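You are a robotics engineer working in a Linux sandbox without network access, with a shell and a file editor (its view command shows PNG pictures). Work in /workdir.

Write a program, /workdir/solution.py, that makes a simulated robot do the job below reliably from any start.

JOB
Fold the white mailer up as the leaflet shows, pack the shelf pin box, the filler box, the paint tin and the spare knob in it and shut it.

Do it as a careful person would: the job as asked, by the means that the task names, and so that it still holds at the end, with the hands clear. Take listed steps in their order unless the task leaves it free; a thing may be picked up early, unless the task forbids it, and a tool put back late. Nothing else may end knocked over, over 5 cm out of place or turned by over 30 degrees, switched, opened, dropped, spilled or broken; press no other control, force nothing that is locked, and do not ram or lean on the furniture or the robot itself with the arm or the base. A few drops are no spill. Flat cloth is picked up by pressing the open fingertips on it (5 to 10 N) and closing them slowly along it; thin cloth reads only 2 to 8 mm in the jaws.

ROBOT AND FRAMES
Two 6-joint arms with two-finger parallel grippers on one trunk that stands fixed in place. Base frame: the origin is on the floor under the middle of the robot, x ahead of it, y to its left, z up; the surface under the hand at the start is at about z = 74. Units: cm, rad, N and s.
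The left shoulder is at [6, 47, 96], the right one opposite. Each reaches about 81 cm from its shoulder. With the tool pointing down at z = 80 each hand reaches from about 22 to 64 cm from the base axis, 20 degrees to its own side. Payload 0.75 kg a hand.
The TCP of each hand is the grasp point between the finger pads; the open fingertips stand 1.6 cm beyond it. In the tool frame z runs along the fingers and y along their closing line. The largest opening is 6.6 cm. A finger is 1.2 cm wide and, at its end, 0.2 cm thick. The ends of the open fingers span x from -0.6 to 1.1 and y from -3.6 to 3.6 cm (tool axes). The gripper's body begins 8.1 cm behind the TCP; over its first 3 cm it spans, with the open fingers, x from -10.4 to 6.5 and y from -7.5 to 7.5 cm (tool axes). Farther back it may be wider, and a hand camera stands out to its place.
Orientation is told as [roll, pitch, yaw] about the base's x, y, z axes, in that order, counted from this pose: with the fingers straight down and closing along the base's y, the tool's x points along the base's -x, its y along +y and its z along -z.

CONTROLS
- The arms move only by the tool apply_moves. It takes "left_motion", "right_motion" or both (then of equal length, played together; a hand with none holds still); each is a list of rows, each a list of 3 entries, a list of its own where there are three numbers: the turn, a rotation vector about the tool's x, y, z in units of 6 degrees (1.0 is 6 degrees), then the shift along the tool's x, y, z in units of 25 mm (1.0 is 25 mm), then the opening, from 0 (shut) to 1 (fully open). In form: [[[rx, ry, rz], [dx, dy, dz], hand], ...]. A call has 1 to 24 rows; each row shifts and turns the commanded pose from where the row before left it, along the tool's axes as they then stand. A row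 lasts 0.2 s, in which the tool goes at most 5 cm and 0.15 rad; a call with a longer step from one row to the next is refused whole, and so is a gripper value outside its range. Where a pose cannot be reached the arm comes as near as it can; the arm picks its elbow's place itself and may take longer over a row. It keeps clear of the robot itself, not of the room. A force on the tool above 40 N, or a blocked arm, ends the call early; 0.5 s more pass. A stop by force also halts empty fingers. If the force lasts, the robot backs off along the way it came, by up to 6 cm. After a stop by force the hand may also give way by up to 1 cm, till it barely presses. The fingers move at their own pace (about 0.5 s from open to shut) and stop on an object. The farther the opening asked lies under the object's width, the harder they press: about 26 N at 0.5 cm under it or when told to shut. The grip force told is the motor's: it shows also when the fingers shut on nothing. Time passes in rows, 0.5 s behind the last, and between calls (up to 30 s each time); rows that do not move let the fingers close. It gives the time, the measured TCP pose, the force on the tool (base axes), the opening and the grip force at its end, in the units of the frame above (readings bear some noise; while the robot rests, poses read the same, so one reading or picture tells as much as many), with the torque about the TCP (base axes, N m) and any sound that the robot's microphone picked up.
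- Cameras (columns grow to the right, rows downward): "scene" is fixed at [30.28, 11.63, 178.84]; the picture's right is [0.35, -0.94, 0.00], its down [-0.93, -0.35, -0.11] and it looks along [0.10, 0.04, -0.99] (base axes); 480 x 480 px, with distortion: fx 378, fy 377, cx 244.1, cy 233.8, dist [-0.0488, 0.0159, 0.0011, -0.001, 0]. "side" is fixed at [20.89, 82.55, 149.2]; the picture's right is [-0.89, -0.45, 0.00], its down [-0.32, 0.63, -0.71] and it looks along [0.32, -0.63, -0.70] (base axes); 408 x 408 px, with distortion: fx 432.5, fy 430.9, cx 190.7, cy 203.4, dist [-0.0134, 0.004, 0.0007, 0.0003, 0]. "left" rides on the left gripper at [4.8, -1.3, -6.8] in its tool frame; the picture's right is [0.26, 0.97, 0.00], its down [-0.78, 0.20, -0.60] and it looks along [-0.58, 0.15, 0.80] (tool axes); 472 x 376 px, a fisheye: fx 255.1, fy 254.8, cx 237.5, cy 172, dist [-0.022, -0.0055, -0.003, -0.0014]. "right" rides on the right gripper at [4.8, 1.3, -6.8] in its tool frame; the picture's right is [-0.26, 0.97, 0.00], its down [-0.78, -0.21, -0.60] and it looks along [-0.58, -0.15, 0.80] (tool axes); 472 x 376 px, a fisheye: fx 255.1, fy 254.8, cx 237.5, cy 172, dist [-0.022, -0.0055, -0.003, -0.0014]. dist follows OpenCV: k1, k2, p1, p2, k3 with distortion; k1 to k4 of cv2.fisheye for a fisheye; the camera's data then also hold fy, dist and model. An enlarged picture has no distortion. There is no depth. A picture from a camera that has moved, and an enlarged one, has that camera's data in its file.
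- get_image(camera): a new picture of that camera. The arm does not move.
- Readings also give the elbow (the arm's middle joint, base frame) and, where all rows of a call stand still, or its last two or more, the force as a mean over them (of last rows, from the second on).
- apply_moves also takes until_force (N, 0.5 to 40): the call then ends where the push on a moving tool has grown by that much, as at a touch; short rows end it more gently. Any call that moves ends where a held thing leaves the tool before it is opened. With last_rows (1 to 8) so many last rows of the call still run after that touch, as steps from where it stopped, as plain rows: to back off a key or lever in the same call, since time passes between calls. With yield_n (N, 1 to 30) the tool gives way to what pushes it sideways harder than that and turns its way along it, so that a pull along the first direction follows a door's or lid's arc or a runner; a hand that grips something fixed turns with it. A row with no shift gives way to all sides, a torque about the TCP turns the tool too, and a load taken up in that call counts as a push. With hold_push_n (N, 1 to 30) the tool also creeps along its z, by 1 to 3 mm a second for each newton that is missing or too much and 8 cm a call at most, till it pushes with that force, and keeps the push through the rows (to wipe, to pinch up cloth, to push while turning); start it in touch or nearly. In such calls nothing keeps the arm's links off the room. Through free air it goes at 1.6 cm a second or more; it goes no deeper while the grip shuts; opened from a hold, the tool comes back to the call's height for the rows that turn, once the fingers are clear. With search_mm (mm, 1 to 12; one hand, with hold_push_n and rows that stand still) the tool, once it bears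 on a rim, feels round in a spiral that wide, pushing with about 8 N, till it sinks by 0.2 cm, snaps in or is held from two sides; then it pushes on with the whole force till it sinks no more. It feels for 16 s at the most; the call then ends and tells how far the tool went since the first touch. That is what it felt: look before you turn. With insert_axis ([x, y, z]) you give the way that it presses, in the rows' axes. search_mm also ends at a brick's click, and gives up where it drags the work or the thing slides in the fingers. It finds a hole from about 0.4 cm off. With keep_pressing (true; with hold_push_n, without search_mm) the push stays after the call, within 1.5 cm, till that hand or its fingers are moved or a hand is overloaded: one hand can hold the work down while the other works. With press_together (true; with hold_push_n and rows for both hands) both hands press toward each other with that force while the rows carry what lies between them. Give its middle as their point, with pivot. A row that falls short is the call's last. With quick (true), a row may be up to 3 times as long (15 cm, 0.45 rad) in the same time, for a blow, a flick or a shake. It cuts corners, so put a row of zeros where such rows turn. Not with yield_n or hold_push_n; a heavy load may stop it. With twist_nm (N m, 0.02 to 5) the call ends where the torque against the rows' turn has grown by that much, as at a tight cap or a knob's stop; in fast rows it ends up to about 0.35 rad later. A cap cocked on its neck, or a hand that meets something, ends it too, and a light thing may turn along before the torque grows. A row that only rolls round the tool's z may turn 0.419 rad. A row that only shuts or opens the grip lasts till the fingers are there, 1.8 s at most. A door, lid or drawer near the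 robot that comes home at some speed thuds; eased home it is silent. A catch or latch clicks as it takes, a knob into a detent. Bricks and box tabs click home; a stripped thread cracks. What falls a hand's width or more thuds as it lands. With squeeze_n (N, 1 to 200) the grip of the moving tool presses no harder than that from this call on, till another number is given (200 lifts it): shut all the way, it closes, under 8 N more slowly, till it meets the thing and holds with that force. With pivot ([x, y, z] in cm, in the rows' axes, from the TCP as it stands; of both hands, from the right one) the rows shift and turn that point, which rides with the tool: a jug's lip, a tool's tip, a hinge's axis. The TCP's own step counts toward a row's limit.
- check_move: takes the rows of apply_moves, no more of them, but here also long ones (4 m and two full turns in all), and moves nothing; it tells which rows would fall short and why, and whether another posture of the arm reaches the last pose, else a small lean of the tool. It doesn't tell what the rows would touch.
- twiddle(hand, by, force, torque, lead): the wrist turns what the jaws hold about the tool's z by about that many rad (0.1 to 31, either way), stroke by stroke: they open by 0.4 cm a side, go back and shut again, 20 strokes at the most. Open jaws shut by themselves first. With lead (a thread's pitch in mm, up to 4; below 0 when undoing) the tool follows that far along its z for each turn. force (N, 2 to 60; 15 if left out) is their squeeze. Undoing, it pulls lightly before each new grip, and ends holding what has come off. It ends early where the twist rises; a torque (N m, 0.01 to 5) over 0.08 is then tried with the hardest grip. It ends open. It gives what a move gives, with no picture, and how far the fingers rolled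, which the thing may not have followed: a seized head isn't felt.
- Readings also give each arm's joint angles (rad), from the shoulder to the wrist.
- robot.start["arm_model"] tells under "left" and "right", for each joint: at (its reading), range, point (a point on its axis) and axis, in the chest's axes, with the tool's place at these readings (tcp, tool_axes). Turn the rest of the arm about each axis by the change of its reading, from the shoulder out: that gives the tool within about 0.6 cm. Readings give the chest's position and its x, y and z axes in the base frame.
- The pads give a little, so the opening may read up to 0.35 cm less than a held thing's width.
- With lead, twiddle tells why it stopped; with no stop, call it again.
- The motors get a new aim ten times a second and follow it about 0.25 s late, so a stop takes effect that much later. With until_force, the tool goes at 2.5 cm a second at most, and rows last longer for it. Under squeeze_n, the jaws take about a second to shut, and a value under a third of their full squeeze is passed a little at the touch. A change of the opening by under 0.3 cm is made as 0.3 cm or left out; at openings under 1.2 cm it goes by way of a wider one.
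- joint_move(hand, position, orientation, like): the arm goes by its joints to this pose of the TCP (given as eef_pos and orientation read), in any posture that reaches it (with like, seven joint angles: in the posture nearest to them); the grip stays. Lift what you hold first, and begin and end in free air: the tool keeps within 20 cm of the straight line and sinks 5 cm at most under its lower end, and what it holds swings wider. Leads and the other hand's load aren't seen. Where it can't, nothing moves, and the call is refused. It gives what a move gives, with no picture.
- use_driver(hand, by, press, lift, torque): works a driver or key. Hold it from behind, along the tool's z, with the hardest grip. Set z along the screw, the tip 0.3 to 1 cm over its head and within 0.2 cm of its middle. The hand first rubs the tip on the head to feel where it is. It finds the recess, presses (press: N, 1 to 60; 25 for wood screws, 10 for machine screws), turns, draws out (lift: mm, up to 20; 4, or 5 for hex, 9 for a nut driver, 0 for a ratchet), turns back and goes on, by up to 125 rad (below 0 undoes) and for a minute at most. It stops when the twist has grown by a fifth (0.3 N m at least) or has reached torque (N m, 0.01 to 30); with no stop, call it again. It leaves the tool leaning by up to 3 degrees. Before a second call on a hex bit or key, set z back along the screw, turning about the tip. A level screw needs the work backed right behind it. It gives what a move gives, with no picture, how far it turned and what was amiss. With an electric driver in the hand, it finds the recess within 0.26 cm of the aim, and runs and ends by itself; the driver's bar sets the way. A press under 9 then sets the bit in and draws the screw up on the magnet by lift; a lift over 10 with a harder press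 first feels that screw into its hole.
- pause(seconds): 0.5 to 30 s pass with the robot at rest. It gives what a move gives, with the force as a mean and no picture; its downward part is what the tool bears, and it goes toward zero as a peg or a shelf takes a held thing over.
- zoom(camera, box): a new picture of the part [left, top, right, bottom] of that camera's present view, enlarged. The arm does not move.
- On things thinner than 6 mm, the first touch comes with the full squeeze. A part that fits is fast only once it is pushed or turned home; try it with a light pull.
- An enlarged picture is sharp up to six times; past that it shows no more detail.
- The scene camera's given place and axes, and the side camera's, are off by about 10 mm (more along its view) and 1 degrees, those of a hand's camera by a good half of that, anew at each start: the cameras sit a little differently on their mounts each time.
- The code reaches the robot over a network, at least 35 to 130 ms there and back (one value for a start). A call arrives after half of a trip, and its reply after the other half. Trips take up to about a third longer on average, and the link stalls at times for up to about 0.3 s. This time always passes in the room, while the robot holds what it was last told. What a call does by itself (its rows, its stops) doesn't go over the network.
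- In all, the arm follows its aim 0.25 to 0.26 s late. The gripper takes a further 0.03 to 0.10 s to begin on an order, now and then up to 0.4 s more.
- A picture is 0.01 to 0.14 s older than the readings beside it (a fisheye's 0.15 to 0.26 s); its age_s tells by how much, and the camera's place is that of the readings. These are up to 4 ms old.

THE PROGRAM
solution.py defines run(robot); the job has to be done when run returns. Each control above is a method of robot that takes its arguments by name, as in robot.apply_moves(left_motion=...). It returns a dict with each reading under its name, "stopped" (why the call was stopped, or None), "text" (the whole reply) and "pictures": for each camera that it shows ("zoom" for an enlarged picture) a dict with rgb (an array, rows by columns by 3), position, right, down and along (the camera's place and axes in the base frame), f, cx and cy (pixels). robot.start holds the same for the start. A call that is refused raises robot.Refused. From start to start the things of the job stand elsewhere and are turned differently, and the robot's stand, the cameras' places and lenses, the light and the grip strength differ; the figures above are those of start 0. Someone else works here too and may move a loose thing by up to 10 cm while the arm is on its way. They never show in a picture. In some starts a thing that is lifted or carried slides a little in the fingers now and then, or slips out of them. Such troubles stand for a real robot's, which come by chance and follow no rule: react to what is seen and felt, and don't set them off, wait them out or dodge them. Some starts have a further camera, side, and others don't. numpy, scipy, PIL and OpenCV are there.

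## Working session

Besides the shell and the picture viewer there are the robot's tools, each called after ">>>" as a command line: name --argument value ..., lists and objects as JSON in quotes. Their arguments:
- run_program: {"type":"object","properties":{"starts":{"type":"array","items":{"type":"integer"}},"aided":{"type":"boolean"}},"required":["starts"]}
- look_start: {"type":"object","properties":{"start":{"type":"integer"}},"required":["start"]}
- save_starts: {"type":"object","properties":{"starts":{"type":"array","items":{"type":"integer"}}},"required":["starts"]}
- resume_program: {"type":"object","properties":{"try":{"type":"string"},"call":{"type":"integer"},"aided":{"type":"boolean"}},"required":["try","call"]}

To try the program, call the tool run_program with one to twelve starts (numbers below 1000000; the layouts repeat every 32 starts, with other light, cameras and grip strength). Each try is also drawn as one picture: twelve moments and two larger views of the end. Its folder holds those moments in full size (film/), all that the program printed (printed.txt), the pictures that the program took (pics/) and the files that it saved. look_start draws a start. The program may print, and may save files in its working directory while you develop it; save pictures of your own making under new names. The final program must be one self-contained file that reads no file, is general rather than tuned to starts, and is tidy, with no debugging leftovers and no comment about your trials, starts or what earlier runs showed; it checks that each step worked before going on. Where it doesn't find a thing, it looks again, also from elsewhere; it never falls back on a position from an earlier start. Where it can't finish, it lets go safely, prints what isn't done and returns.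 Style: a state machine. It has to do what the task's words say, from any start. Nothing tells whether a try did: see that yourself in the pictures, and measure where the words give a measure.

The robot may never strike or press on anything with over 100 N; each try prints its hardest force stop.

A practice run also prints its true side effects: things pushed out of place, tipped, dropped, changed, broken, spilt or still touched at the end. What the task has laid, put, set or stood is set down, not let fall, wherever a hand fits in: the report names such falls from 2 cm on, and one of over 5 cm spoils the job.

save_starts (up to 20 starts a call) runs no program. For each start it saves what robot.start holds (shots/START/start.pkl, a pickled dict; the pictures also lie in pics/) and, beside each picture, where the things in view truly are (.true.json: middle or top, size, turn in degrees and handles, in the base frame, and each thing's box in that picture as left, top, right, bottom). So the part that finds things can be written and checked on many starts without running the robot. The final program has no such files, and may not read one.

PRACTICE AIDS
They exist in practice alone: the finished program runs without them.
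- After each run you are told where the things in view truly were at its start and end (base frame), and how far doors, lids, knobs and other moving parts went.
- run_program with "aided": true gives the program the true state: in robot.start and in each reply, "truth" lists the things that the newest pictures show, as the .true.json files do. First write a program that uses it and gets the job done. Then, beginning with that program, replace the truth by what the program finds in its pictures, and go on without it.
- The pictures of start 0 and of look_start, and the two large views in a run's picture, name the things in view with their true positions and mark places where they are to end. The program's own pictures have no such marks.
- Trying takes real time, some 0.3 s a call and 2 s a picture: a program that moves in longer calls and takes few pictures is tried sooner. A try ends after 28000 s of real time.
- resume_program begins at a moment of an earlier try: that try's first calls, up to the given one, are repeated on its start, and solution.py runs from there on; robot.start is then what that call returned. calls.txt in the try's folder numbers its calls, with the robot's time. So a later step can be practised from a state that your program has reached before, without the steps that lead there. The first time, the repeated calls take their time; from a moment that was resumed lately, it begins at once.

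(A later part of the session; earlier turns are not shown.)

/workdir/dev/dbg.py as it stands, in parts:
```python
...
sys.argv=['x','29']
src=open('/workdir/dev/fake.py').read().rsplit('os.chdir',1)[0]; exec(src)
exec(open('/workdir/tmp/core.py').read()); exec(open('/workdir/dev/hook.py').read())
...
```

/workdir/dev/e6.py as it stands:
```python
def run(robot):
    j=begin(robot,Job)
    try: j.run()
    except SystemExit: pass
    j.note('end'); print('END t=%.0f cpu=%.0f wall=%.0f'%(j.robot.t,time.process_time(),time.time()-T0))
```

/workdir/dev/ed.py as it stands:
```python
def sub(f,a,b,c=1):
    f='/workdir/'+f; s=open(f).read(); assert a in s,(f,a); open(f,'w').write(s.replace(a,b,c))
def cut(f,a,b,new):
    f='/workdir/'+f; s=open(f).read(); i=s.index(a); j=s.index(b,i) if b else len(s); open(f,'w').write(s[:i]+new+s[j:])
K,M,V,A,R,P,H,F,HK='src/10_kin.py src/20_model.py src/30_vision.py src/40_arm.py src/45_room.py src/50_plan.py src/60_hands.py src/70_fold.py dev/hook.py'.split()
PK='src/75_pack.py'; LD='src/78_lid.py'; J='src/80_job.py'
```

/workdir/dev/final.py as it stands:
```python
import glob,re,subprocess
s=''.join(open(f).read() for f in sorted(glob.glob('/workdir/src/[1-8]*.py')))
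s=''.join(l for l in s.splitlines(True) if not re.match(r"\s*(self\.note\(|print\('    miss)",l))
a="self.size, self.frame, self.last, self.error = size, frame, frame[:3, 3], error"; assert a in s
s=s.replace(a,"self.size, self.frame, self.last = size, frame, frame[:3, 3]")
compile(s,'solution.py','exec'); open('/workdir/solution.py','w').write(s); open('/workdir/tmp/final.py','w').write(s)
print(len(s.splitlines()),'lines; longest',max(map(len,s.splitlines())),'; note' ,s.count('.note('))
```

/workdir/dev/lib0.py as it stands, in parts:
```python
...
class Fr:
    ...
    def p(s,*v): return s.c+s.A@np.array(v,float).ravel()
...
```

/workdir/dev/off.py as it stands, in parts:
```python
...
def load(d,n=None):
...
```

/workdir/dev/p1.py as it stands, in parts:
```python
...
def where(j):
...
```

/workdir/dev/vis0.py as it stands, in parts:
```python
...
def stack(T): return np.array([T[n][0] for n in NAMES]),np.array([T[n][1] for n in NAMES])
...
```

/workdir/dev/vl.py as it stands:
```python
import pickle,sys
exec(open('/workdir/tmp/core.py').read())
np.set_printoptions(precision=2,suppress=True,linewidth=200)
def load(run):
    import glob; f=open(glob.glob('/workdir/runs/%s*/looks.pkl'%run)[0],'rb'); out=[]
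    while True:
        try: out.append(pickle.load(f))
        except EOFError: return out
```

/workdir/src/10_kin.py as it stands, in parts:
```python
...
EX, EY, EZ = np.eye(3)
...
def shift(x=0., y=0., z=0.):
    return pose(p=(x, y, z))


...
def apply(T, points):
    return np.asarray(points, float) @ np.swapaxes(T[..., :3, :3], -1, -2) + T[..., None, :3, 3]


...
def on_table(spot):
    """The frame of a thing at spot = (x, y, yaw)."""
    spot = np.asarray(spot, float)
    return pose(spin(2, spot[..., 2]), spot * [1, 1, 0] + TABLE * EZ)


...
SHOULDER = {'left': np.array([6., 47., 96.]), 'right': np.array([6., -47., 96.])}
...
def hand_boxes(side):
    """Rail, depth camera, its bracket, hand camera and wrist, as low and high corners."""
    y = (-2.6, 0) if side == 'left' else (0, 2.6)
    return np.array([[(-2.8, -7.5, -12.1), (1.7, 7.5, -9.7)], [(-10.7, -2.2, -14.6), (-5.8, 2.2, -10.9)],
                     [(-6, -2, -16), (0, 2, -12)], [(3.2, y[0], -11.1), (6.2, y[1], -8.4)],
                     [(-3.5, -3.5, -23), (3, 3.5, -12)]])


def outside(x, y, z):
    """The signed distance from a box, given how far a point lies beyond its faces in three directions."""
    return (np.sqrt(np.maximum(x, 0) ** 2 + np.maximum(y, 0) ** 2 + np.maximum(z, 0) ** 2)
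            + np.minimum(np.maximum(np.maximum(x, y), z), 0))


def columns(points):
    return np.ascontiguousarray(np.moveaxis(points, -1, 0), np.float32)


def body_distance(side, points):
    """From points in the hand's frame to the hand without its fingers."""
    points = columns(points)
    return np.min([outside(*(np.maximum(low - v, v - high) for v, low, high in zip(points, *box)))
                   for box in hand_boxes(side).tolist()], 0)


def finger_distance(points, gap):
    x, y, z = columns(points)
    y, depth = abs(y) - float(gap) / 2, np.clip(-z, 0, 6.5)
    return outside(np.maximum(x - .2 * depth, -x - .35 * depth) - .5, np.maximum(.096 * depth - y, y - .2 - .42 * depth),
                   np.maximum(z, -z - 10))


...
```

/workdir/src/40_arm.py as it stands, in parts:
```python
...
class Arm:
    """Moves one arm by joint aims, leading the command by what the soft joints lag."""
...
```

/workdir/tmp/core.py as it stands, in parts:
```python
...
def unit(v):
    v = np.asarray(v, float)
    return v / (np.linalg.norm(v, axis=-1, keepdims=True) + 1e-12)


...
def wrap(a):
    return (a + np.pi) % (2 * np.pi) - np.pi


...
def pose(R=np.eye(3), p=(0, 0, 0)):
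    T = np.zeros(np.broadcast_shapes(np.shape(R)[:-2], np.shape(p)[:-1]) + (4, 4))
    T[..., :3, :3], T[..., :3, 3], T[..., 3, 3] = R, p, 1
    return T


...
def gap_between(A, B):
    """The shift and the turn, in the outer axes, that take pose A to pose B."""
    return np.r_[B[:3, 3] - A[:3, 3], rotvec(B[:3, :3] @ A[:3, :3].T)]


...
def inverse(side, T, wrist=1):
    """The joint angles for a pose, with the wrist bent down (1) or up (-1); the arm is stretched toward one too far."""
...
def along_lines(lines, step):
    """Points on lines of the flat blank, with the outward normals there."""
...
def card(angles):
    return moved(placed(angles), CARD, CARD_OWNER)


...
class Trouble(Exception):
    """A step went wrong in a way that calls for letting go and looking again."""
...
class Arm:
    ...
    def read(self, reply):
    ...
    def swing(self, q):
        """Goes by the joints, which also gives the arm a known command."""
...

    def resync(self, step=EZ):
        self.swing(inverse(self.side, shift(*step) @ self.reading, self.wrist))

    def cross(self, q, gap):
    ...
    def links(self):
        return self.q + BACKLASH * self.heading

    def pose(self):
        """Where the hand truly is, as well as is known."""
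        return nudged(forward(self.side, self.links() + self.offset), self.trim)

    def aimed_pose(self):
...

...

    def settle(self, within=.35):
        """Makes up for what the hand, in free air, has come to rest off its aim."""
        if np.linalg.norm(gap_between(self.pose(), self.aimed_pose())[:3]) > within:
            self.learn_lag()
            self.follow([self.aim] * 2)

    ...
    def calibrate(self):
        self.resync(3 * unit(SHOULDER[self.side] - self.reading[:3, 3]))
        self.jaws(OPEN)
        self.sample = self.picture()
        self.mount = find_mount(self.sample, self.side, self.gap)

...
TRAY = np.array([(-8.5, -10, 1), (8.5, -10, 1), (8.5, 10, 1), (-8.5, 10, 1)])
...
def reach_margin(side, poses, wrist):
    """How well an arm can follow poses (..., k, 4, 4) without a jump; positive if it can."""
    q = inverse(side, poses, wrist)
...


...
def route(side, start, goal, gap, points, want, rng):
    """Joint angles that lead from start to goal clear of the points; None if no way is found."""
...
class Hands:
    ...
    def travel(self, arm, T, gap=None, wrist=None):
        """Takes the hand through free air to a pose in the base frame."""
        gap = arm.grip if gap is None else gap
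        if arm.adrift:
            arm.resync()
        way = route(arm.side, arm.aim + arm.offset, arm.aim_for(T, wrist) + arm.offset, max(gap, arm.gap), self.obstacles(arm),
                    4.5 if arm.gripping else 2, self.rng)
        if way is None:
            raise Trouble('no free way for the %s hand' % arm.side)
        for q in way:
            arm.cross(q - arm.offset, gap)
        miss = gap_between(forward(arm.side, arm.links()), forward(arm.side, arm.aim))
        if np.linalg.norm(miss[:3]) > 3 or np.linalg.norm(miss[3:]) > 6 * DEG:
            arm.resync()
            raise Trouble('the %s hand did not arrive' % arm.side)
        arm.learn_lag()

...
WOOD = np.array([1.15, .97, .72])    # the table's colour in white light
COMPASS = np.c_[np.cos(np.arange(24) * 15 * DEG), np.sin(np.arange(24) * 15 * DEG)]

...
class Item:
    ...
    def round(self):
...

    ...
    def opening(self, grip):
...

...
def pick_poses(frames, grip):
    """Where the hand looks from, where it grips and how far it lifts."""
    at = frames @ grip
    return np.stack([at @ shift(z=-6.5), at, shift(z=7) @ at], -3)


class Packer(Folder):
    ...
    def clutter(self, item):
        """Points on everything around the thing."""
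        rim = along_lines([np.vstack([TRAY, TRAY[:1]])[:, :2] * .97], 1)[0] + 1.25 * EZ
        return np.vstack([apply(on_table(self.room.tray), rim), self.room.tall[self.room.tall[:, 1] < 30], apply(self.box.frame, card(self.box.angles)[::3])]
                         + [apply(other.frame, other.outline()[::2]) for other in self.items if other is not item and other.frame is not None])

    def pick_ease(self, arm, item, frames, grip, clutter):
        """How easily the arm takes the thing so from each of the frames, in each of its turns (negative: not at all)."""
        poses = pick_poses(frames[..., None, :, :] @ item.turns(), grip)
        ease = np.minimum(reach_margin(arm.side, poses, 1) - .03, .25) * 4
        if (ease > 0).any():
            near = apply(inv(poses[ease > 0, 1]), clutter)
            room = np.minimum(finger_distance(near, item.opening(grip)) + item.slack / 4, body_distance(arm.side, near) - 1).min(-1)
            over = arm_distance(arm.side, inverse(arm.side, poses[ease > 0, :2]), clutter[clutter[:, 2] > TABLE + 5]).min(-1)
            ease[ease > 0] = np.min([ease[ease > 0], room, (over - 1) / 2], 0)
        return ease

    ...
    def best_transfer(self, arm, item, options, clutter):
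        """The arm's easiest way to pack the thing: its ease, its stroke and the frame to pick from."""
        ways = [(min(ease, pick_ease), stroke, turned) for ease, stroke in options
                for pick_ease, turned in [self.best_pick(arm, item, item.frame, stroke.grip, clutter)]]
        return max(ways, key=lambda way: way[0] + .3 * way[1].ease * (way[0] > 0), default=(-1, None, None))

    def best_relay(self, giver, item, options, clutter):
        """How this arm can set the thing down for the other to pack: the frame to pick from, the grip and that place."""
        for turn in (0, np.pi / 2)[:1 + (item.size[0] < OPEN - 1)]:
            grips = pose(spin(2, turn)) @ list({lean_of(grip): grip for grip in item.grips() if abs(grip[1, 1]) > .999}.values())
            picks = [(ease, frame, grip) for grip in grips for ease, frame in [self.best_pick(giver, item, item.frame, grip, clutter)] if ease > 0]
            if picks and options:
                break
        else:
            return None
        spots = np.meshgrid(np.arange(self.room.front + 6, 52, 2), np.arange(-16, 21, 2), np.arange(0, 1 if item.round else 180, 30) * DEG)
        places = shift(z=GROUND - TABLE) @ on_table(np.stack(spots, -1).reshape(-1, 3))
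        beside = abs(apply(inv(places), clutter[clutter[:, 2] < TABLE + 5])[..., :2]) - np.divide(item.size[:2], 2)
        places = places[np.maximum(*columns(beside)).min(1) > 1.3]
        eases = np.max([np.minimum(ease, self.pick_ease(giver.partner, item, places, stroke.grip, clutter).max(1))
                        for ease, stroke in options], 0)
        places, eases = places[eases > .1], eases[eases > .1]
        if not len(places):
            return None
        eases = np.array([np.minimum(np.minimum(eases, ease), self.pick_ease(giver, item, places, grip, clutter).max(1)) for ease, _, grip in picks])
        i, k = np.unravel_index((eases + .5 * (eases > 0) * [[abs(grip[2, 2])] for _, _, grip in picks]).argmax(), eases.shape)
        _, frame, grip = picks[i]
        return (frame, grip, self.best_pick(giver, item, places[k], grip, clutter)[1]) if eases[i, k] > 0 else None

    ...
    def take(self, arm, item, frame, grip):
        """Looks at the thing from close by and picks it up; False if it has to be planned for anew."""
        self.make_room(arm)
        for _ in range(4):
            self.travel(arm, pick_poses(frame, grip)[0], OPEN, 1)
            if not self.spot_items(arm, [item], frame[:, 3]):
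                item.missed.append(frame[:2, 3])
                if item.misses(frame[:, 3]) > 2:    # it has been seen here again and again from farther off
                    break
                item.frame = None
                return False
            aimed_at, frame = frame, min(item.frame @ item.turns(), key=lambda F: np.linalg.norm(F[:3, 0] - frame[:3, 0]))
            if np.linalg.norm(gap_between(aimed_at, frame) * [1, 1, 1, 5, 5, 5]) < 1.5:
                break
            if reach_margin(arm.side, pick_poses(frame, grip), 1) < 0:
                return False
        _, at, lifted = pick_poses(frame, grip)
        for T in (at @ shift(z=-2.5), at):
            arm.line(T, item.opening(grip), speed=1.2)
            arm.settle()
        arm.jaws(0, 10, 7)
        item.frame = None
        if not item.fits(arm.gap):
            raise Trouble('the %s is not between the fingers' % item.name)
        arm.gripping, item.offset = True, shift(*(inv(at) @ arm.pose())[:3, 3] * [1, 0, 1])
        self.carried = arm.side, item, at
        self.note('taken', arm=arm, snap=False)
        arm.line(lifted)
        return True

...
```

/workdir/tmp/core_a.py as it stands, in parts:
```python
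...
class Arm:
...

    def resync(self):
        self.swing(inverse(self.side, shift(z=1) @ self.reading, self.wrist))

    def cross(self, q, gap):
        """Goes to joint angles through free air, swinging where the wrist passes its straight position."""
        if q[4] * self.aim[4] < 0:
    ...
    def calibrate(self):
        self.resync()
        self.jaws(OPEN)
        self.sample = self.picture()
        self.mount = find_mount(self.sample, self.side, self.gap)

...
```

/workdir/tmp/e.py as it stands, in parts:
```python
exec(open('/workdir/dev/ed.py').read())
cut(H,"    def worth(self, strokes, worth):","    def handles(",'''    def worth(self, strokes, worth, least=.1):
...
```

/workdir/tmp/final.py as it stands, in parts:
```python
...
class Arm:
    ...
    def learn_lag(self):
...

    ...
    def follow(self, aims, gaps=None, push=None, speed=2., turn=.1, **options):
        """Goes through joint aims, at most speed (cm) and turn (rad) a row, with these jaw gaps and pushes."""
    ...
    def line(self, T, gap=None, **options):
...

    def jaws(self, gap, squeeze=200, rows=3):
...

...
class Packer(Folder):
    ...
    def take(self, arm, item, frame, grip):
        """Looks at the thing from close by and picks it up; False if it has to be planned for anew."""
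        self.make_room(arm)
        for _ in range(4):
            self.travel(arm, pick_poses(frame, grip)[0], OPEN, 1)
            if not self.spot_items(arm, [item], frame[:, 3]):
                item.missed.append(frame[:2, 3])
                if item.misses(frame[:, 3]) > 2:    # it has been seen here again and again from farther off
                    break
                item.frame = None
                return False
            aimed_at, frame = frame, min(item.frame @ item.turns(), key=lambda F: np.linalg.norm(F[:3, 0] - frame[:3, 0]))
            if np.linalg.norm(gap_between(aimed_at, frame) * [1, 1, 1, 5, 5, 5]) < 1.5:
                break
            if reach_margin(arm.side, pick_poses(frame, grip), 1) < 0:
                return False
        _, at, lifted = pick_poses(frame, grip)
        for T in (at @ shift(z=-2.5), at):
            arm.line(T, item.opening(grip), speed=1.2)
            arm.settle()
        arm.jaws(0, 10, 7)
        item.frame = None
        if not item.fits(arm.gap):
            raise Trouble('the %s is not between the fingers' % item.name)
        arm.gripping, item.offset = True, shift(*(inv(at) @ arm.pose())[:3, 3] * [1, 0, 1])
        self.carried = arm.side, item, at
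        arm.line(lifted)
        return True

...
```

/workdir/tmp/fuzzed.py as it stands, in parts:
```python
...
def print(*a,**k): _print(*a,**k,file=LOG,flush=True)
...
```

```bash
cd /workdir && python - <<'E'
exec(open('/workdir/dev/ed.py').read())
sub(K,'''def body_distance(side, points):
    """From points in the hand's frame to the hand without its fingers."""
    points = columns(points)
    return np.min([outside(*(np.maximum(low - v, v - high) for v, low, high in zip(points, *box)))
                   for box in hand_boxes(side).tolist()], 0)
''','''def body_distance(side, points, back=0.):
    """From points in the hand's frame to the hand without its fingers, or to the room it needs to draw back so far."""
    points = columns(points)
    return np.min([outside(*(np.maximum(low - v, v - high) for v, low, high in zip(points, *box)))
                   for box in (hand_boxes(side) - [back * EZ, 0 * EZ]).tolist()], 0)
''')
sub(PK,'''COMPASS = np.c_''','''PEEK = 6.5    # how far short of its grip a hand stops for a close look
COMPASS = np.c_''')
sub(PK,'''    return np.stack([at @ shift(z=-6.5), at, shift(z=7) @ at], -3)
''','''    return np.stack([at @ shift(z=-PEEK), at, shift(z=7) @ at], -3)


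def jointly(a, b):
    """The ease of two steps together, which is a little under that of the harder one."""
    return np.where(np.minimum(a, b) > 0, a * b / (np.hypot(a, b) + 1e-9), np.minimum(a, b))
''')
sub(PK,'''        """Points on everything around the thing."""
        rim = along_lines([np.vstack([TRAY, TRAY[:1]])[:, :2] * .97], 1)[0] + 1.25 * EZ
        return np.vstack([apply(on_table(self.room.tray), rim), self.room.tall[self.room.tall[:, 1] < 30], apply(self.box.frame, card(self.box.angles)[::3])]
''','''        """Points on everything around the thing, and under what overhangs."""
        rim = along_lines([np.vstack([TRAY, TRAY[:1]])[:, :2] * .97], 1)[0] + 1.25 * EZ
        mailer, mesh = card(self.box.angles), np.array([1.8, 1.8, 2])
        mailer = np.unique(np.round(np.vstack([mailer, mailer * [1, 1, .5]]) / mesh).astype(int), axis=0) * mesh
        return np.vstack([apply(on_table(self.room.tray), rim), self.room.tall[self.room.tall[:, 1] < 30], apply(self.box.frame, mailer)]
''')
sub(PK,'''            room = np.minimum(finger_distance(near, item.opening(grip)) + item.slack / 4, body_distance(arm.side, near) - 1).min(-1)
''','''            room = np.minimum(finger_distance(near, item.opening(grip)) + item.slack / 4, (body_distance(arm.side, near, PEEK) - 1.5) / 2).min(-1)
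''')
sub(PK,'''        ways = [(min(ease, pick_ease), stroke, turned)''','''        ways = [(jointly(ease, pick_ease), stroke, turned)''')
sub(PK,'''        eases = np.max([np.minimum(ease, self.pick_ease(giver.partner, item, places, stroke.grip, clutter).max(1))
                        for ease, stroke in options], 0)
        places, eases = places[eases > .1], eases[eases > .1]
''','''        eases = np.max([jointly(ease, self.pick_ease(giver.partner, item, places, stroke.grip, clutter).max(1)) for ease, stroke in options], 0)
        places, eases = places[eases > .09], eases[eases > .09]
''')
sub(PK,'''np.array([np.minimum(np.minimum(eases, ease), self.pick_ease(''','''np.array([jointly(jointly(eases, ease), self.pick_ease(''')
sub(PK,'''            if reach_margin(arm.side, pick_poses(frame, grip), 1) < 0:
''','''            if self.pick_ease(arm, item, frame, grip, self.clutter(item))[0] < -.15:
''')
E
cat dev/fz.sh; cat dev/all.sh; cat dev/fake.py; cat tmp/fz.log; tail -5 src/10_kin.py
```

```text
# usage: fz.sh FROM TO | fz.sh "list"
cd /workdir; export OMP_NUM_THREADS=1; cat src/[1-8]*.py > tmp/core.py; cat tmp/core.py dev/hook.py dev/e6.py > tmp/fuzzed.py
(if [ -n "$2" ]; then seq $1 $2; else echo $1 | tr ' ' '\n'; fi) | xargs -P2 -I{} sh -c 'SOL=/workdir/tmp/fuzzed.py FUZZ={} TROUBLES=${TR:-8} WD=/workdir/tmp/d{} python dev/fake.py $(({}%32)) > tmp/o{}.txt 2>&1; if grep -q "Giving\|Trouble.*: [^m]" tmp/d{}/log.txt || ! grep -q "FAKE ok" tmp/o{}.txt; then echo {} $(grep -v "FAKE limit\|FAKE ok" tmp/o{}.txt | tail -1 | cut -c1-150) drags $(grep -c "^drag" tmp/d{}/log.txt) $(grep -h "Troub\|Giving\|END" tmp/d{}/log.txt | grep -v moved | sed "s/Trouble while//; s/Not done.*//" | uniq -c | cut -c1-110); else rm -r tmp/d{} tmp/o{}.txt; fi'
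echo done
# usage: all.sh "starts"
cd /workdir; export OMP_NUM_THREADS=1; cat src/[1-8]*.py > tmp/core.py; cat tmp/core.py dev/hook.py dev/e6.py > solution.py
echo $1 | tr ' ' '\n' | xargs -P2 -I{} sh -c 'TROUBLES=${TR:-1} WD=/workdir/tmp/d{} python dev/fake.py {} > tmp/o{}.txt 2>&1; echo {} $(grep -v "FAKE limit" tmp/o{}.txt | tail -1 | cut -c1-150) drags $(grep -c "^drag" tmp/d{}/log.txt) $(grep -h "Troub\|   at\|END" tmp/d{}/log.txt | sed "s/Trouble while//" | awk "!s[\$0]++" | cut -c1-110)'
"""kinematic stand-in, only to catch python errors before a real try"""
import sys,pickle,json,runpy,os,numpy as np
sys.path.insert(0,'/workdir/dev')
import lib0 as L
class Fake:
    class Refused(Exception): pass
    fake=True; pried=22
    def __init__(s,n):
        s.start=pickle.load(open(f'/workdir/shots/{n}/start.pkl','rb')); T={}
        for c in ('scene','side','left','right'):
            for t in json.load(open(f'/workdir/shots/{n}/pics/000_{c}.true.json'))['things']: T[t['name']]=t
        t=T['white mailer']; s.home=np.array([*t['centre'][:2],t['yaw']*L.D])
        for t in T.values():
            if 'now' in t: t['now']=json.loads(os.environ.get('NOW','{}')).get(t['name'][13:],0)
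            if t['name']=='white mailer' and 'AT' in os.environ: a=json.loads(os.environ['AT']); t['centre']=a[:2]+[74.1]; t['yaw']=a[2]
        s.start['truth']=list(T.values()); s.st=dict(s.start); s.st['pictures']={}
        s.p={h:np.array(s.start[h+'_eef_pos']) for h in('left','right')}; s.R={h:L.rpy(s.start[h+'_orientation']) for h in s.p}; s.n=0
    def out(s):
        s.n+=1
        for h in s.p:
            s.st[h+'_eef_pos']=list(s.p[h]); s.st[h+'_orientation']=list(L.to_rpy(s.R[h])); q=L.ik(h,s.p[h],s.R[h])
            if q is None: print('FAKE unreachable',h,s.p[h])
            elif s.st[h+'_joint angles'][5]>0 and (q[4]>2.19 or q[4]<.08 or abs(q[3])>3.05 or abs(q[5])>3.05 or q[2]>3.1): print('FAKE limit',h,q)
        return dict(s.st)
    def apply_moves(s,**k):
        for h in s.p:
            rows=k.get(h+'_motion') or []
            assert len(rows)<=24
            for r,d,g in rows:
                assert np.linalg.norm(d)<=2 and np.linalg.norm(r)*6*L.D<=.15 and 0<=g<=1,(r,d,g)
                s.p[h]=s.p[h]+s.R[h]@d*2.5; s.R[h]=s.R[h]@L.rv(np.array(r)*6*L.D); s.st[h+'_opening']=max(.2,g*6.59); s.st['time']+=.2
        return s.out()
    def joint_move(s,hand,position,orientation,like=None): s.st[hand+'_joint angles']=like; s.st['stopped']=None; s.p[hand]=np.array(position); s.R[hand]=L.rpy(orientation); return s.out()
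    def check_move(s,**k): return {"text":"ok","stopped":None}
    def pause(s,seconds): return s.out()
    def get_image(s,camera): return {'pictures':{camera:s.start['pictures'][camera]},'stopped':None}
    def zoom(s,camera,box): return {'pictures':{'zoom':s.start['pictures'][camera]},'stopped':None}
if 'COV' in os.environ:
    import atexit; HIT=set(); m=sys.monitoring; m.use_tool_id(1,'c')
    def hit(code,line):
        if code.co_filename.endswith('fuzzed.py'): HIT.add(line)
        return m.DISABLE
    m.register_callback(1,m.events.LINE,hit); m.set_events(1,m.events.LINE); atexit.register(lambda:open('/workdir/tmp/cov.txt','a').write(' '.join(map(str,HIT))+'\n'))
os.makedirs(os.environ.get('WD','/workdir/tmp'),exist_ok=True); os.chdir(os.environ.get('WD','/workdir/tmp')); f=Fake(int(sys.argv[1])); runpy.run_path(os.environ.get('SOL','/workdir/solution.py'))['run'](f); print('FAKE ok',f.n,'calls',f.st['time'])
done
    length = np.linalg.norm(b - a, axis=-1, keepdims=True)
    way = (b - a) / length
    along = way @ points.T - dot(a, way)
    square = (points ** 2).sum(1) - 2 * a @ points.T + dot(a, a)
    return np.sqrt(abs(square - along ** 2 + (along - np.clip(along, 0, length)) ** 2))
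```

>>> resume_program --try "068_start83" --call 603

```text
start 83: the program ran to its end; ended at 1077 s after 0 calls; force stops 0; side effects: none; picture: runs/087_start83/film.png
truly, at the start (base frame, cm): white mailer middle [30.8, 18.2, 74.1], turned -98.0 degrees; shelf pin box middle [25.0, -10.2, 75.4], turned 6.0 degrees; white mailer inside top [31.2, 18.1, 74.3], turned -98.0 degrees; filler box middle [32.7, -10.7, 75.3], turned 89.0 degrees; paint tin middle [25.4, -19.8, 75.5], turned 2.0 degrees; spare knob middle [32.9, -19.9, 75.5], turned 2.0 degrees; shallow blue tray middle [28.9, -14.8, 74.7], turned 2.0 degrees; white mailer right outer wall middle [29.2, 6.5, 74.1], turned to -0.0 degrees (shut 90.0, open 0.0); white mailer back wall middle [39.1, 17.1, 74.1], turned to -0.0 degrees (shut 90.0, open 0.0); white mailer right back ear middle [37.4, 6.3, 74.1], turned to 0.0 degrees (shut 90.0, open 0.0); white mailer right wall top middle [28.8, 3.3, 74.1], turned to 0.0 degrees (shut 90.0, open 0.0); white mailer front wall middle [22.6, 19.3, 74.1], turned to 0.0 degrees (shut 90.0, open 0.0); white mailer right front ear middle [21.3, 8.5, 74.1], turned to -0.0 degrees (shut 90.0, open 0.0); white mailer right inner wall middle [28.4, 0.2, 74.1], turned to 0.0 degrees (shut 90.0, open 0.0); white mailer lid middle [47.1, 16.0, 74.1], turned to -0.0 degrees (shut 90.0, open 0.0); white mailer right lid wing middle [45.8, 6.2, 74.1], turned to 0.0 degrees (shut 90.0, open 0.0)
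truly, at the end (base frame, cm): white mailer middle [44.1, 8.0, 74.1], turned -90.0 degrees; shelf pin box middle [45.0, 4.6, 75.3], turned -3.0 degrees; white mailer inside top [44.5, 8.0, 74.3], turned -90.0 degrees; filler box middle [44.9, 12.2, 75.2], turned 178.0 degrees; paint tin middle [46.9, 8.7, 75.4], turned 33.0 degrees; spare knob middle [42.9, 8.6, 75.4], turned -134.0 degrees; white mailer left lid wing middle [48.4, 17.5, 85.3], turned to 34.7 degrees (shut 90.0, open 0.0); white mailer left wall top middle [44.1, 16.6, 80.0], turned to 81.4 degrees (shut 90.0, open 0.0); white mailer left back ear middle [47.2, 16.5, 76.9], turned to 89.5 degrees (shut 90.0, open 0.0); white mailer left outer wall middle [44.1, 16.9, 77.1], turned to 89.6 degrees (shut 90.0, open 0.0); white mailer left inner wall middle [44.1, 16.2, 77.2], turned to 97.8 degrees (shut 90.0, open 0.0); white mailer left front ear middle [41.1, 16.5, 76.9], turned to 89.5 degrees (shut 90.0, open 0.0); white mailer lid middle [49.7, 8.0, 85.2], turned to -1.0 degrees (shut 90.0, open 0.0); white mailer tuck flap middle [49.8, 8.0, 93.0], turned to -0.0 degrees (shut 90.0, open 0.0); white mailer back wall middle [49.5, 8.0, 77.1], turned to 89.8 degrees (shut 90.0, open 0.0); mailer leaflet middle [72.5, 24.0, 87.3], turned -94.0 degrees
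truly, parts that move: white mailer right outer wall turns from 90 (shut) to 0 (open) degrees: -0 at the start, -0 to 90.5 on the way, 89.5 at the end; white mailer back wall turns from 90 (shut) to 0 (open) degrees: -0 at the start, -0.3 to 137.4 on the way, 89.8 at the end; white mailer right back ear turns from 90 (shut) to 0 (open) degrees: 0 at the start, -1.4 to 155.4 on the way, 89.5 at the end; white mailer right wall top turns from 90 (shut) to 0 (open) degrees: 0 at the start, -0.1 to 99 on the way, 94.3 at the end; white mailer front wall turns from 90 (shut) to 0 (open) degrees: 0 at the start, -0.7 to 138.3 on the way, 89.4 at the end; white mailer right front ear turns from 90 (shut) to 0 (open) degrees: -0 at the start, -6.6 to 156.2 on the way, 89.5 at the end; white mailer right inner wall turns from 90 (shut) to 0 (open) degrees: 0 at the start, 0 to 100.6 on the way, 85 at the end; white mailer lid turns from 90 (shut) to 0 (open) degrees: -0 at the start, -1.2 to 1 on the way, -1 at the end
time: 1076.6
left_eef_pos: [50.06, 24.62, 88.2]
left_orientation: [-0.913, -0.741, -0.715]
left_wrist_force: [1.7, 0.3, 3.8]
left_torque: [0.02, 0.1, -0.11]
left_opening: 0.0
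left_grasp_force: 17.5
left_joint angles: [0.105, 0.716, 0.0, 1.48, 1.115, 1.4, -1.475]
left_elbow: [30.0, 44.51, 114.81]
right_eef_pos: [36.64, -40.26, 106.45]
right_orientation: [0.065, -0.225, 0.187]
right_wrist_force: [5.4, 2.1, 2.8]
right_torque: [0.03, -0.1, 0.08]
right_opening: 6.6
right_grasp_force: 0.0
right_joint angles: [0.175, -0.297, 0.0, 1.887, 0.068, 1.328, -0.03]
right_elbow: [3.01, -47.49, 126.41]
left joints allow a turn about the tool's z of: [1.571, -4.538]
chest position: [-0.01, 0.0, 95.98]
chest axes: [[1.0, 0.0, 0.0], [0.0, 1.0, 0.0], [0.0, 0.0, 1.0]]
```

```bash
cd /workdir && python - <<'E'
exec(open('/workdir/dev/ed.py').read())
sub(A,'''    def settle(self, within=.35):
        """Makes up for what the hand, in free air, has come to rest off its aim."""
        if np.linalg.norm(gap_between(self.pose(), self.aimed_pose())[:3]) > within:
''','''    def settle(self):
        """Makes up for what the hand, in free air, has come to rest off its aim."""
        miss = np.linalg.norm(gap_between(self.pose(), self.aimed_pose())[:3])
        if miss > 2:
            raise Trouble('something is in the way of the %s hand' % self.side)
        if miss > .35:
''')
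sub(H,'''        if arm.adrift:
            arm.resync()
        way = route(''','''        if arm.adrift or (abs(wrap(arm.links() - arm.aim) + arm.bias) > np.repeat([.04, .06], 3)).any():
            arm.resync()
        way = route(''')
sub(A,'''    def resync(self, step=EZ):
        self.swing(inverse(self.side, shift(*step) @ self.reading, self.wrist))
''','''    def resync(self):
        """Swings a little up or, if the arm is stretched, back."""
        step = EZ if self.q[2] > .6 else 2 * unit(SHOULDER[self.side] - self.reading[:3, 3])
        self.swing(inverse(self.side, shift(*step) @ self.reading, self.wrist))
''')
sub(A,'''        self.resync(3 * unit(SHOULDER[self.side] - self.reading[:3, 3]))
''','''        self.resync()
''')
E
python - <<'E'
exec(open('/workdir/dev/off.py').read())
import glob
L=[]
for f in glob.glob('/workdir/shots/*/start.pkl'):
    st=pickle.load(open(f,'rb')); r=type('R',(),dict(start=st))()
    for s in SHOULDER: a=Arm(r,s); L.append((round(a.q[2],2),f.split('/')[-2],s,round(st[s+'_joint angles'][3],2),inverse(s,shift(*(EZ if a.q[2] > .6 else 2 * unit(SHOULDER[s] - a.reading[:3, 3])))@a.reading)[2].round(2)))
print([tuple(map(str,l)) for l in sorted(L)[:14]])
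E
```

```text
[('0.35', '1061', 'right', '0.35', '0.72'), ('0.41', '1083', 'right', '0.41', '0.74'), ('0.51', '1084', 'right', '0.5', '0.78'), ('0.51', '70', 'right', '0.51', '0.79'), ('0.58', '1089', 'right', '0.58', '0.83'), ('0.59', '1051', 'right', '0.59', '0.83'), ('0.6', '1079', 'right', '0.6', '0.84'), ('0.62', '28', 'right', '0.62', '0.56'), ('0.67', '1023', 'right', '0.68', '0.6'), ('0.73', '1032', 'right', '0.73', '0.67'), ('0.73', '1094', 'right', '0.73', '0.66'), ('0.77', '5', 'right', '0.77', '0.71'), ('0.8', '1006', 'right', '0.81', '0.75'), ('0.8', '1035', 'right', '0.8', '0.75')]
```

```bash
cd /workdir && sed -i 's/step = EZ if self.q\[2\] > .6 else/step = EZ if self.q[2] > .7 else/' src/40_arm.py && time sh dev/fz.sh 600 623
```

```text
612 drags 9 1 at survey_ < find < step Trouble 1 shutting the lid: something is in the way of the left hand 1 at settle < shut < shut_lid < step Trouble 1 END t=630 cpu=22 wall=22
618 drags 7 1 packing the things: something is in the way of the right hand 1 at settle < put_down < pack < pack_things < step Trouble 1 packing the things: something is in the way of the right hand 1 at settle < put_down < put_back < let_all_go < recover < step Trouble 1 packing the things: something is in the way of the right hand 1 at settle < put_down < put_back < let_all_go < recover < step Trouble 1 packing the things: something is in the way of the right hand 1 at settle < put_down < put_back < let_all_go < recover < step Trouble 1 packing the things: something is in the way of the right hand 1 at settle < put_down < put_back < let_all_go < recover < step Trouble 1 packing the things: something is in the way of the right hand 1 at settle < put_down < put_back < let_all_go < recover < step Trouble 1 packing the things: something is in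 the way of the right hand 1 at settle < put_down < put_back < let_all_go < recover < step Trouble 1 packing the things: something is in the way of the right hand 1 at settle < put_down < put_back < let_all_go < recover < step Trouble 1 packing the things: something is in the way of the right hand 1 at settle < put_down < put_back < let_all_go < recover < step Trouble 1 Giving up after dev limit. 1 END t=556 cpu=18 wall=18
619 drags 10 1 at survey_ < find < step Trouble 1 shutting the lid: something is in the way of the left hand 1 at settle < shut < shut_lid < step Trouble 1 END t=662 cpu=24 wall=24
done
real	4m38.302s
user	8m29.660s
sys	0m24.137s
```

```bash
cd /workdir && python - <<'E'
exec(open('/workdir/dev/ed.py').read())
sub(A,'''        """Makes up for what the hand, in free air, has come to rest off its aim."""
        miss = np.linalg.norm(gap_between(self.pose(), self.aimed_pose())[:3])
        if miss > 2:
            raise Trouble('something is in the way of the %s hand' % self.side)
        if miss > .35:
            self.learn_lag()
            self.follow([self.aim] * 2)
''','''        """Makes up for what the hand has come to rest off its aim; False if that is too much for free air."""
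        miss = np.linalg.norm(gap_between(self.pose(), self.aimed_pose())[:3])
        if .35 < miss < 2:
            self.learn_lag()
            self.follow([self.aim] * 2)
        return miss < 2
''')
sub(PK,'''            arm.line(T, item.opening(grip), speed=1.2)
            arm.settle()
''','''            arm.line(T, item.opening(grip), speed=1.2)
            if not arm.settle():
                raise Trouble('something is in the way to the %s' % item.name)
''')
sub(PK,'''        _, at, lifted = pick_poses(frame, grip)
''','''        _, at, lifted = pick_poses(frame, grip)
        item.frame = None
''')
sub(PK,'''        arm.jaws(0, 10, 7)
        item.frame = None
''','''        arm.jaws(0, 10, 7)
''')
sub('/workdir/dev/fake.py',"s.st[h+'_eef_pos']=list(s.p[h]);","s.st[h+'_eef_pos']=list(s.p[h]-[0,0,.9]);")
E
python dev/final.py; (sh dev/fz.sh 612 700 > tmp/fz.log 2>&1 &)
```

```text
2538 lines; longest 148 ; note 0
Traceback (most recent call last):
  File "<stdin>", line 30, in <module>
  File "<string>", line 2, in sub
FileNotFoundError: [Errno 2] No such file or directory: '/workdir//workdir/dev/fake.py'
```

>>> run_program --starts '[80,92,84,85,91,94,95,96,97,98,99,100]'

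```text
start 80: the program ran to its end; ended at 1208 s after 628 calls; force stops 0; side effects: none; picture: runs/088_start80/film.png
truly, at the start (base frame, cm): white mailer middle [39.1, 18.8, 74.1], turned -100.0 degrees; shelf pin box middle [37.2, -7.9, 75.4], turned -5.0 degrees; white mailer inside top [39.5, 18.8, 74.3], turned -100.0 degrees; filler box middle [44.7, -9.9, 75.3], turned 78.0 degrees; paint tin middle [35.8, -17.4, 75.5], turned -9.0 degrees; spare knob middle [43.1, -19.0, 75.5], turned -9.0 degrees; shallow blue tray middle [40.2, -13.2, 74.7], turned -9.0 degrees; white mailer right front ear middle [29.3, 9.5, 74.1], turned to -0.0 degrees (shut 90.0, open 0.0); white mailer right outer wall middle [37.2, 7.2, 74.1], turned to -0.0 degrees (shut 90.0, open 0.0); white mailer right wall top middle [36.6, 4.0, 74.1], turned to 0.0 degrees (shut 90.0, open 0.0); white mailer front wall middle [30.9, 20.2, 74.1], turned to 0.0 degrees (shut 90.0, open 0.0); white mailer right inner wall middle [36.1, 0.9, 74.1], turned to 0.0 degrees (shut 90.0, open 0.0); white mailer right back ear middle [45.4, 6.8, 74.1], turned to 0.0 degrees (shut 90.0, open 0.0); white mailer back wall middle [47.3, 17.4, 74.1], turned to -0.0 degrees (shut 90.0, open 0.0); white mailer left front ear middle [32.8, 30.9, 74.1], turned to -0.0 degrees (shut 90.0, open 0.0); white mailer left outer wall middle [41.0, 30.4, 74.1], turned to -0.0 degrees (shut 90.0, open 0.0)
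truly, at the end (base frame, cm): white mailer middle [44.2, 14.7, 74.1], turned 139.0 degrees; shelf pin box middle [41.4, 16.6, 75.3], turned -128.0 degrees; white mailer inside top [43.9, 14.4, 74.3], turned 139.0 degrees; filler box middle [47.4, 11.7, 75.2], turned 49.0 degrees; paint tin middle [42.9, 12.2, 75.4], turned 41.0 degrees; spare knob middle [46.1, 15.5, 75.4], turned -138.0 degrees; white mailer right wall top middle [37.7, 20.2, 79.9], turned to 94.6 degrees (shut 90.0, open 0.0); white mailer right front ear middle [39.7, 22.5, 76.9], turned to 89.5 degrees (shut 90.0, open 0.0); white mailer right outer wall middle [37.4, 20.4, 77.1], turned to 89.6 degrees (shut 90.0, open 0.0); white mailer right lid wing middle [38.4, 19.5, 77.6], turned to 93.4 degrees (shut 90.0, open 0.0); white mailer right inner wall middle [38.0, 20.0, 77.0], turned to 84.7 degrees (shut 90.0, open 0.0); white mailer right back ear middle [35.8, 17.9, 76.9], turned to 89.5 degrees (shut 90.0, open 0.0); shallow blue tray middle [40.5, -14.1, 74.7], turned -9.0 degrees; white mailer front wall middle [47.7, 18.8, 77.0], turned to 89.1 degrees (shut 90.0, open 0.0); white mailer tuck flap middle [47.5, 18.6, 76.9], turned to 88.3 degrees (shut 90.0, open 0.0); white mailer lid middle [44.1, 14.6, 79.7], turned to 91.2 degrees (shut 90.0, open 0.0)
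truly, parts that move: white mailer right front ear turns from 90 (shut) to 0 (open) degrees: -0 at the start, -8.5 to 156.1 on the way, 89.5 at the end; white mailer right outer wall turns from 90 (shut) to 0 (open) degrees: -0 at the start, -0 to 90.5 on the way, 89.6 at the end; white mailer right wall top turns from 90 (shut) to 0 (open) degrees: 0 at the start, -0.1 to 99.4 on the way, 94.6 at the end; white mailer front wall turns from 90 (shut) to 0 (open) degrees: 0 at the start, 0 to 139.2 on the way, 89.1 at the end; white mailer right inner wall turns from 90 (shut) to 0 (open) degrees: 0 at the start, 0 to 105.2 on the way, 84.7 at the end; white mailer right back ear turns from 90 (shut) to 0 (open) degrees: 0 at the start, -1.4 to 156.7 on the way, 89.5 at the end; white mailer back wall turns from 90 (shut) to 0 (open) degrees: -0 at the start, -0.2 to 138.8 on the way, 91.3 at the end; white mailer left front ear turns from 90 (shut) to 0 (open) degrees: -0 at the start, -6.6 to 155.3 on the way, 89.5 at the end
The mailer is folded, packed and shut.

start 92: the program ran to its end; ended at 1202 s after 644 calls; force stops 0; side effects: none; picture: runs/088_start92/film.png
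truly, at the start (base frame, cm): white mailer middle [38.7, 35.4, 74.1], turned -70.0 degrees; shelf pin box middle [42.0, 3.0, 75.4], turned -50.0 degrees; white mailer inside top [39.1, 35.5, 74.3], turned -70.0 degrees; filler box middle [45.9, -3.7, 75.3], turned 33.0 degrees; paint tin middle [34.2, -2.6, 75.5], turned -54.0 degrees; spare knob middle [38.3, -8.9, 75.5], turned -54.0 degrees; white mailer left outer wall middle [34.8, 46.5, 74.1], turned to -0.0 degrees (shut 90.0, open 0.0); white mailer left back ear middle [42.7, 48.4, 74.1], turned to 0.0 degrees (shut 90.0, open 0.0); white mailer back wall middle [46.5, 38.2, 74.1], turned to -0.0 degrees (shut 90.0, open 0.0); white mailer left wall top middle [33.7, 49.5, 74.1], turned to 0.0 degrees (shut 90.0, open 0.0); white mailer left front ear middle [27.4, 42.9, 74.1], turned to -0.0 degrees (shut 90.0, open 0.0); white mailer front wall middle [30.9, 32.6, 74.1], turned to 0.0 degrees (shut 90.0, open 0.0); white mailer left inner wall middle [32.6, 52.5, 74.1], turned to 0.0 degrees (shut 90.0, open 0.0); white mailer left lid wing middle [50.9, 50.2, 74.1], turned to 0.0 degrees (shut 90.0, open 0.0); white mailer lid middle [54.2, 40.9, 74.1], turned to -0.0 degrees (shut 90.0, open 0.0); shallow blue tray middle [40.3, -2.8, 74.7], turned -54.0 degrees
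truly, at the end (base frame, cm): white mailer middle [41.2, 22.6, 74.1], turned 150.0 degrees; shelf pin box middle [37.6, 23.9, 75.3], turned -118.0 degrees; white mailer inside top [41.0, 22.2, 74.3], turned 150.0 degrees; filler box middle [44.8, 20.1, 75.2], turned 60.0 degrees; paint tin middle [41.0, 19.6, 75.4], turned -65.0 degrees; spare knob middle [42.1, 23.0, 75.4], turned -107.0 degrees; white mailer right wall top middle [33.8, 26.8, 79.9], turned to 92.9 degrees (shut 90.0, open 0.0); white mailer right front ear middle [35.3, 29.5, 76.9], turned to 89.5 degrees (shut 90.0, open 0.0); white mailer right lid wing middle [34.4, 26.4, 77.6], turned to 88.9 degrees (shut 90.0, open 0.0); white mailer right outer wall middle [33.5, 27.0, 77.1], turned to 89.5 degrees (shut 90.0, open 0.0); white mailer right inner wall middle [34.1, 26.6, 77.1], turned to 86.4 degrees (shut 90.0, open 0.0); white mailer front wall middle [43.9, 27.3, 77.0], turned to 89.1 degrees (shut 90.0, open 0.0); white mailer tuck flap middle [43.7, 27.0, 76.9], turned to 88.3 degrees (shut 90.0, open 0.0); white mailer lid middle [41.2, 22.6, 79.7], turned to 91.2 degrees (shut 90.0, open 0.0); white mailer right back ear middle [32.3, 24.2, 76.9], turned to 89.5 degrees (shut 90.0, open 0.0); white mailer left wall top middle [48.6, 18.4, 79.9], turned to 93.7 degrees (shut 90.0, open 0.0)
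truly, parts that move: white mailer left outer wall turns from 90 (shut) to 0 (open) degrees: -0 at the start, -0.5 to 90.4 on the way, 89.5 at the end; white mailer left back ear turns from 90 (shut) to 0 (open) degrees: 0 at the start, -5.8 to 150.1 on the way, 89.5 at the end; white mailer back wall turns from 90 (shut) to 0 (open) degrees: -0 at the start, -0.1 to 138.3 on the way, 91.3 at the end; white mailer left wall top turns from 90 (shut) to 0 (open) degrees: 0 at the start, -0.7 to 99.1 on the way, 93.7 at the end; white mailer left front ear turns from 90 (shut) to 0 (open) degrees: -0 at the start, -15.3 to 150.5 on the way, 89.5 at the end; white mailer front wall turns from 90 (shut) to 0 (open) degrees: 0 at the start, 0 to 142.2 on the way, 89.1 at the end; white mailer left inner wall turns from 90 (shut) to 0 (open) degrees: 0 at the start, -0.3 to 109.3 on the way, 85.6 at the end; white mailer left lid wing turns from 90 (shut) to 0 (open) degrees: 0 at the start, -0.3 to 155.7 on the way, 88.9 at the end
Trouble while folding the tuck flap: the mailer is not where it was expected
The mailer is folded, packed and shut.

start 84: the program ran to its end; ended at 1528 s after 935 calls; force stops 0; side effects: none; picture: runs/088_start84/film.png
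truly, at the start (base frame, cm): white mailer middle [45.7, 27.2, 74.1], turned -71.0 degrees; shelf pin box middle [40.0, -13.8, 75.4], turned 101.0 degrees; white mailer inside top [46.1, 27.3, 74.3], turned -71.0 degrees; filler box middle [39.8, -6.0, 75.3], turned -176.0 degrees; paint tin middle [49.5, -12.6, 75.5], turned 97.0 degrees; spare knob middle [48.9, -5.1, 75.5], turned 97.0 degrees; shallow blue tray middle [44.2, -9.5, 74.7], turned 97.0 degrees; white mailer right front ear middle [41.6, 14.2, 74.1], turned to -0.0 degrees (shut 90.0, open 0.0); white mailer front wall middle [37.9, 24.4, 74.1], turned to 0.0 degrees (shut 90.0, open 0.0); white mailer right outer wall middle [49.6, 16.1, 74.1], turned to -0.0 degrees (shut 90.0, open 0.0); white mailer right wall top middle [50.6, 13.0, 74.1], turned to 0.0 degrees (shut 90.0, open 0.0); white mailer left front ear middle [34.4, 34.7, 74.1], turned to -0.0 degrees (shut 90.0, open 0.0); white mailer right inner wall middle [51.7, 10.0, 74.1], turned to 0.0 degrees (shut 90.0, open 0.0); white mailer left outer wall middle [41.9, 38.3, 74.1], turned to -0.0 degrees (shut 90.0, open 0.0); white mailer right back ear middle [57.0, 19.6, 74.1], turned to 0.0 degrees (shut 90.0, open 0.0); white mailer back wall middle [53.6, 29.9, 74.1], turned to -0.0 degrees (shut 90.0, open 0.0)
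truly, at the end (base frame, cm): white mailer middle [38.7, 8.4, 74.8], turned -67.0 degrees; shelf pin box middle [40.0, -13.8, 75.4], turned 101.0 degrees; white mailer inside top [39.1, 8.6, 74.9], turned -67.0 degrees; filler box middle [39.8, -6.0, 75.3], turned -176.0 degrees; paint tin middle [33.8, 1.5, 75.1], turned 92.0 degrees; spare knob middle [48.9, -5.1, 75.5], turned 97.0 degrees; white mailer left lid wing middle [41.1, 20.1, 85.2], turned to -0.9 degrees (shut 90.0, open 0.0); white mailer tuck flap middle [45.7, 11.4, 92.8], turned to -0.0 degrees (shut 90.0, open 0.0); white mailer left wall top middle [36.0, 16.5, 80.6], turned to 80.9 degrees (shut 90.0, open 0.0); white mailer left back ear middle [38.5, 17.5, 77.2], turned to 89.5 degrees (shut 90.0, open 0.0); white mailer left outer wall middle [35.6, 16.7, 77.7], turned to 89.6 degrees (shut 90.0, open 0.0); white mailer left inner wall middle [35.9, 16.0, 77.8], turned to 98.3 degrees (shut 90.0, open 0.0); white mailer lid middle [44.9, 11.0, 85.1], turned to -0.0 degrees (shut 90.0, open 0.0); white mailer left front ear middle [32.9, 15.2, 77.9], turned to 89.5 degrees (shut 90.0, open 0.0)
truly, parts that move: white mailer right front ear turns from 90 (shut) to 0 (open) degrees: -0 at the start, -8.8 to 154.1 on the way, 89.5 at the end; white mailer front wall turns from 90 (shut) to 0 (open) degrees: 0 at the start, -1.5 to 139.4 on the way, 90 at the end; white mailer right outer wall turns from 90 (shut) to 0 (open) degrees: -0 at the start, -0.1 to 90.5 on the way, 89.5 at the end; white mailer right wall top turns from 90 (shut) to 0 (open) degrees: 0 at the start, -0.6 to 99.4 on the way, 93.2 at the end; white mailer left front ear turns from 90 (shut) to 0 (open) degrees: -0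 at the start, -7.8 to 153.9 on the way, 89.5 at the end; white mailer right inner wall turns from 90 (shut) to 0 (open) degrees: 0 at the start, -0.3 to 100.5 on the way, 86.1 at the end; white mailer left outer wall turns from 90 (shut) to 0 (open) degrees: -0 at the start, -0.3 to 90.4 on the way, 89.6 at the end; white mailer right back ear turns from 90 (shut) to 0 (open) degrees: 0 at the start, -4.7 to 153.9 on the way, 89.5 at the end
Trouble while packing the things: the mailer is not where it was expected
Trouble while packing the things: the paint tin is not in sight
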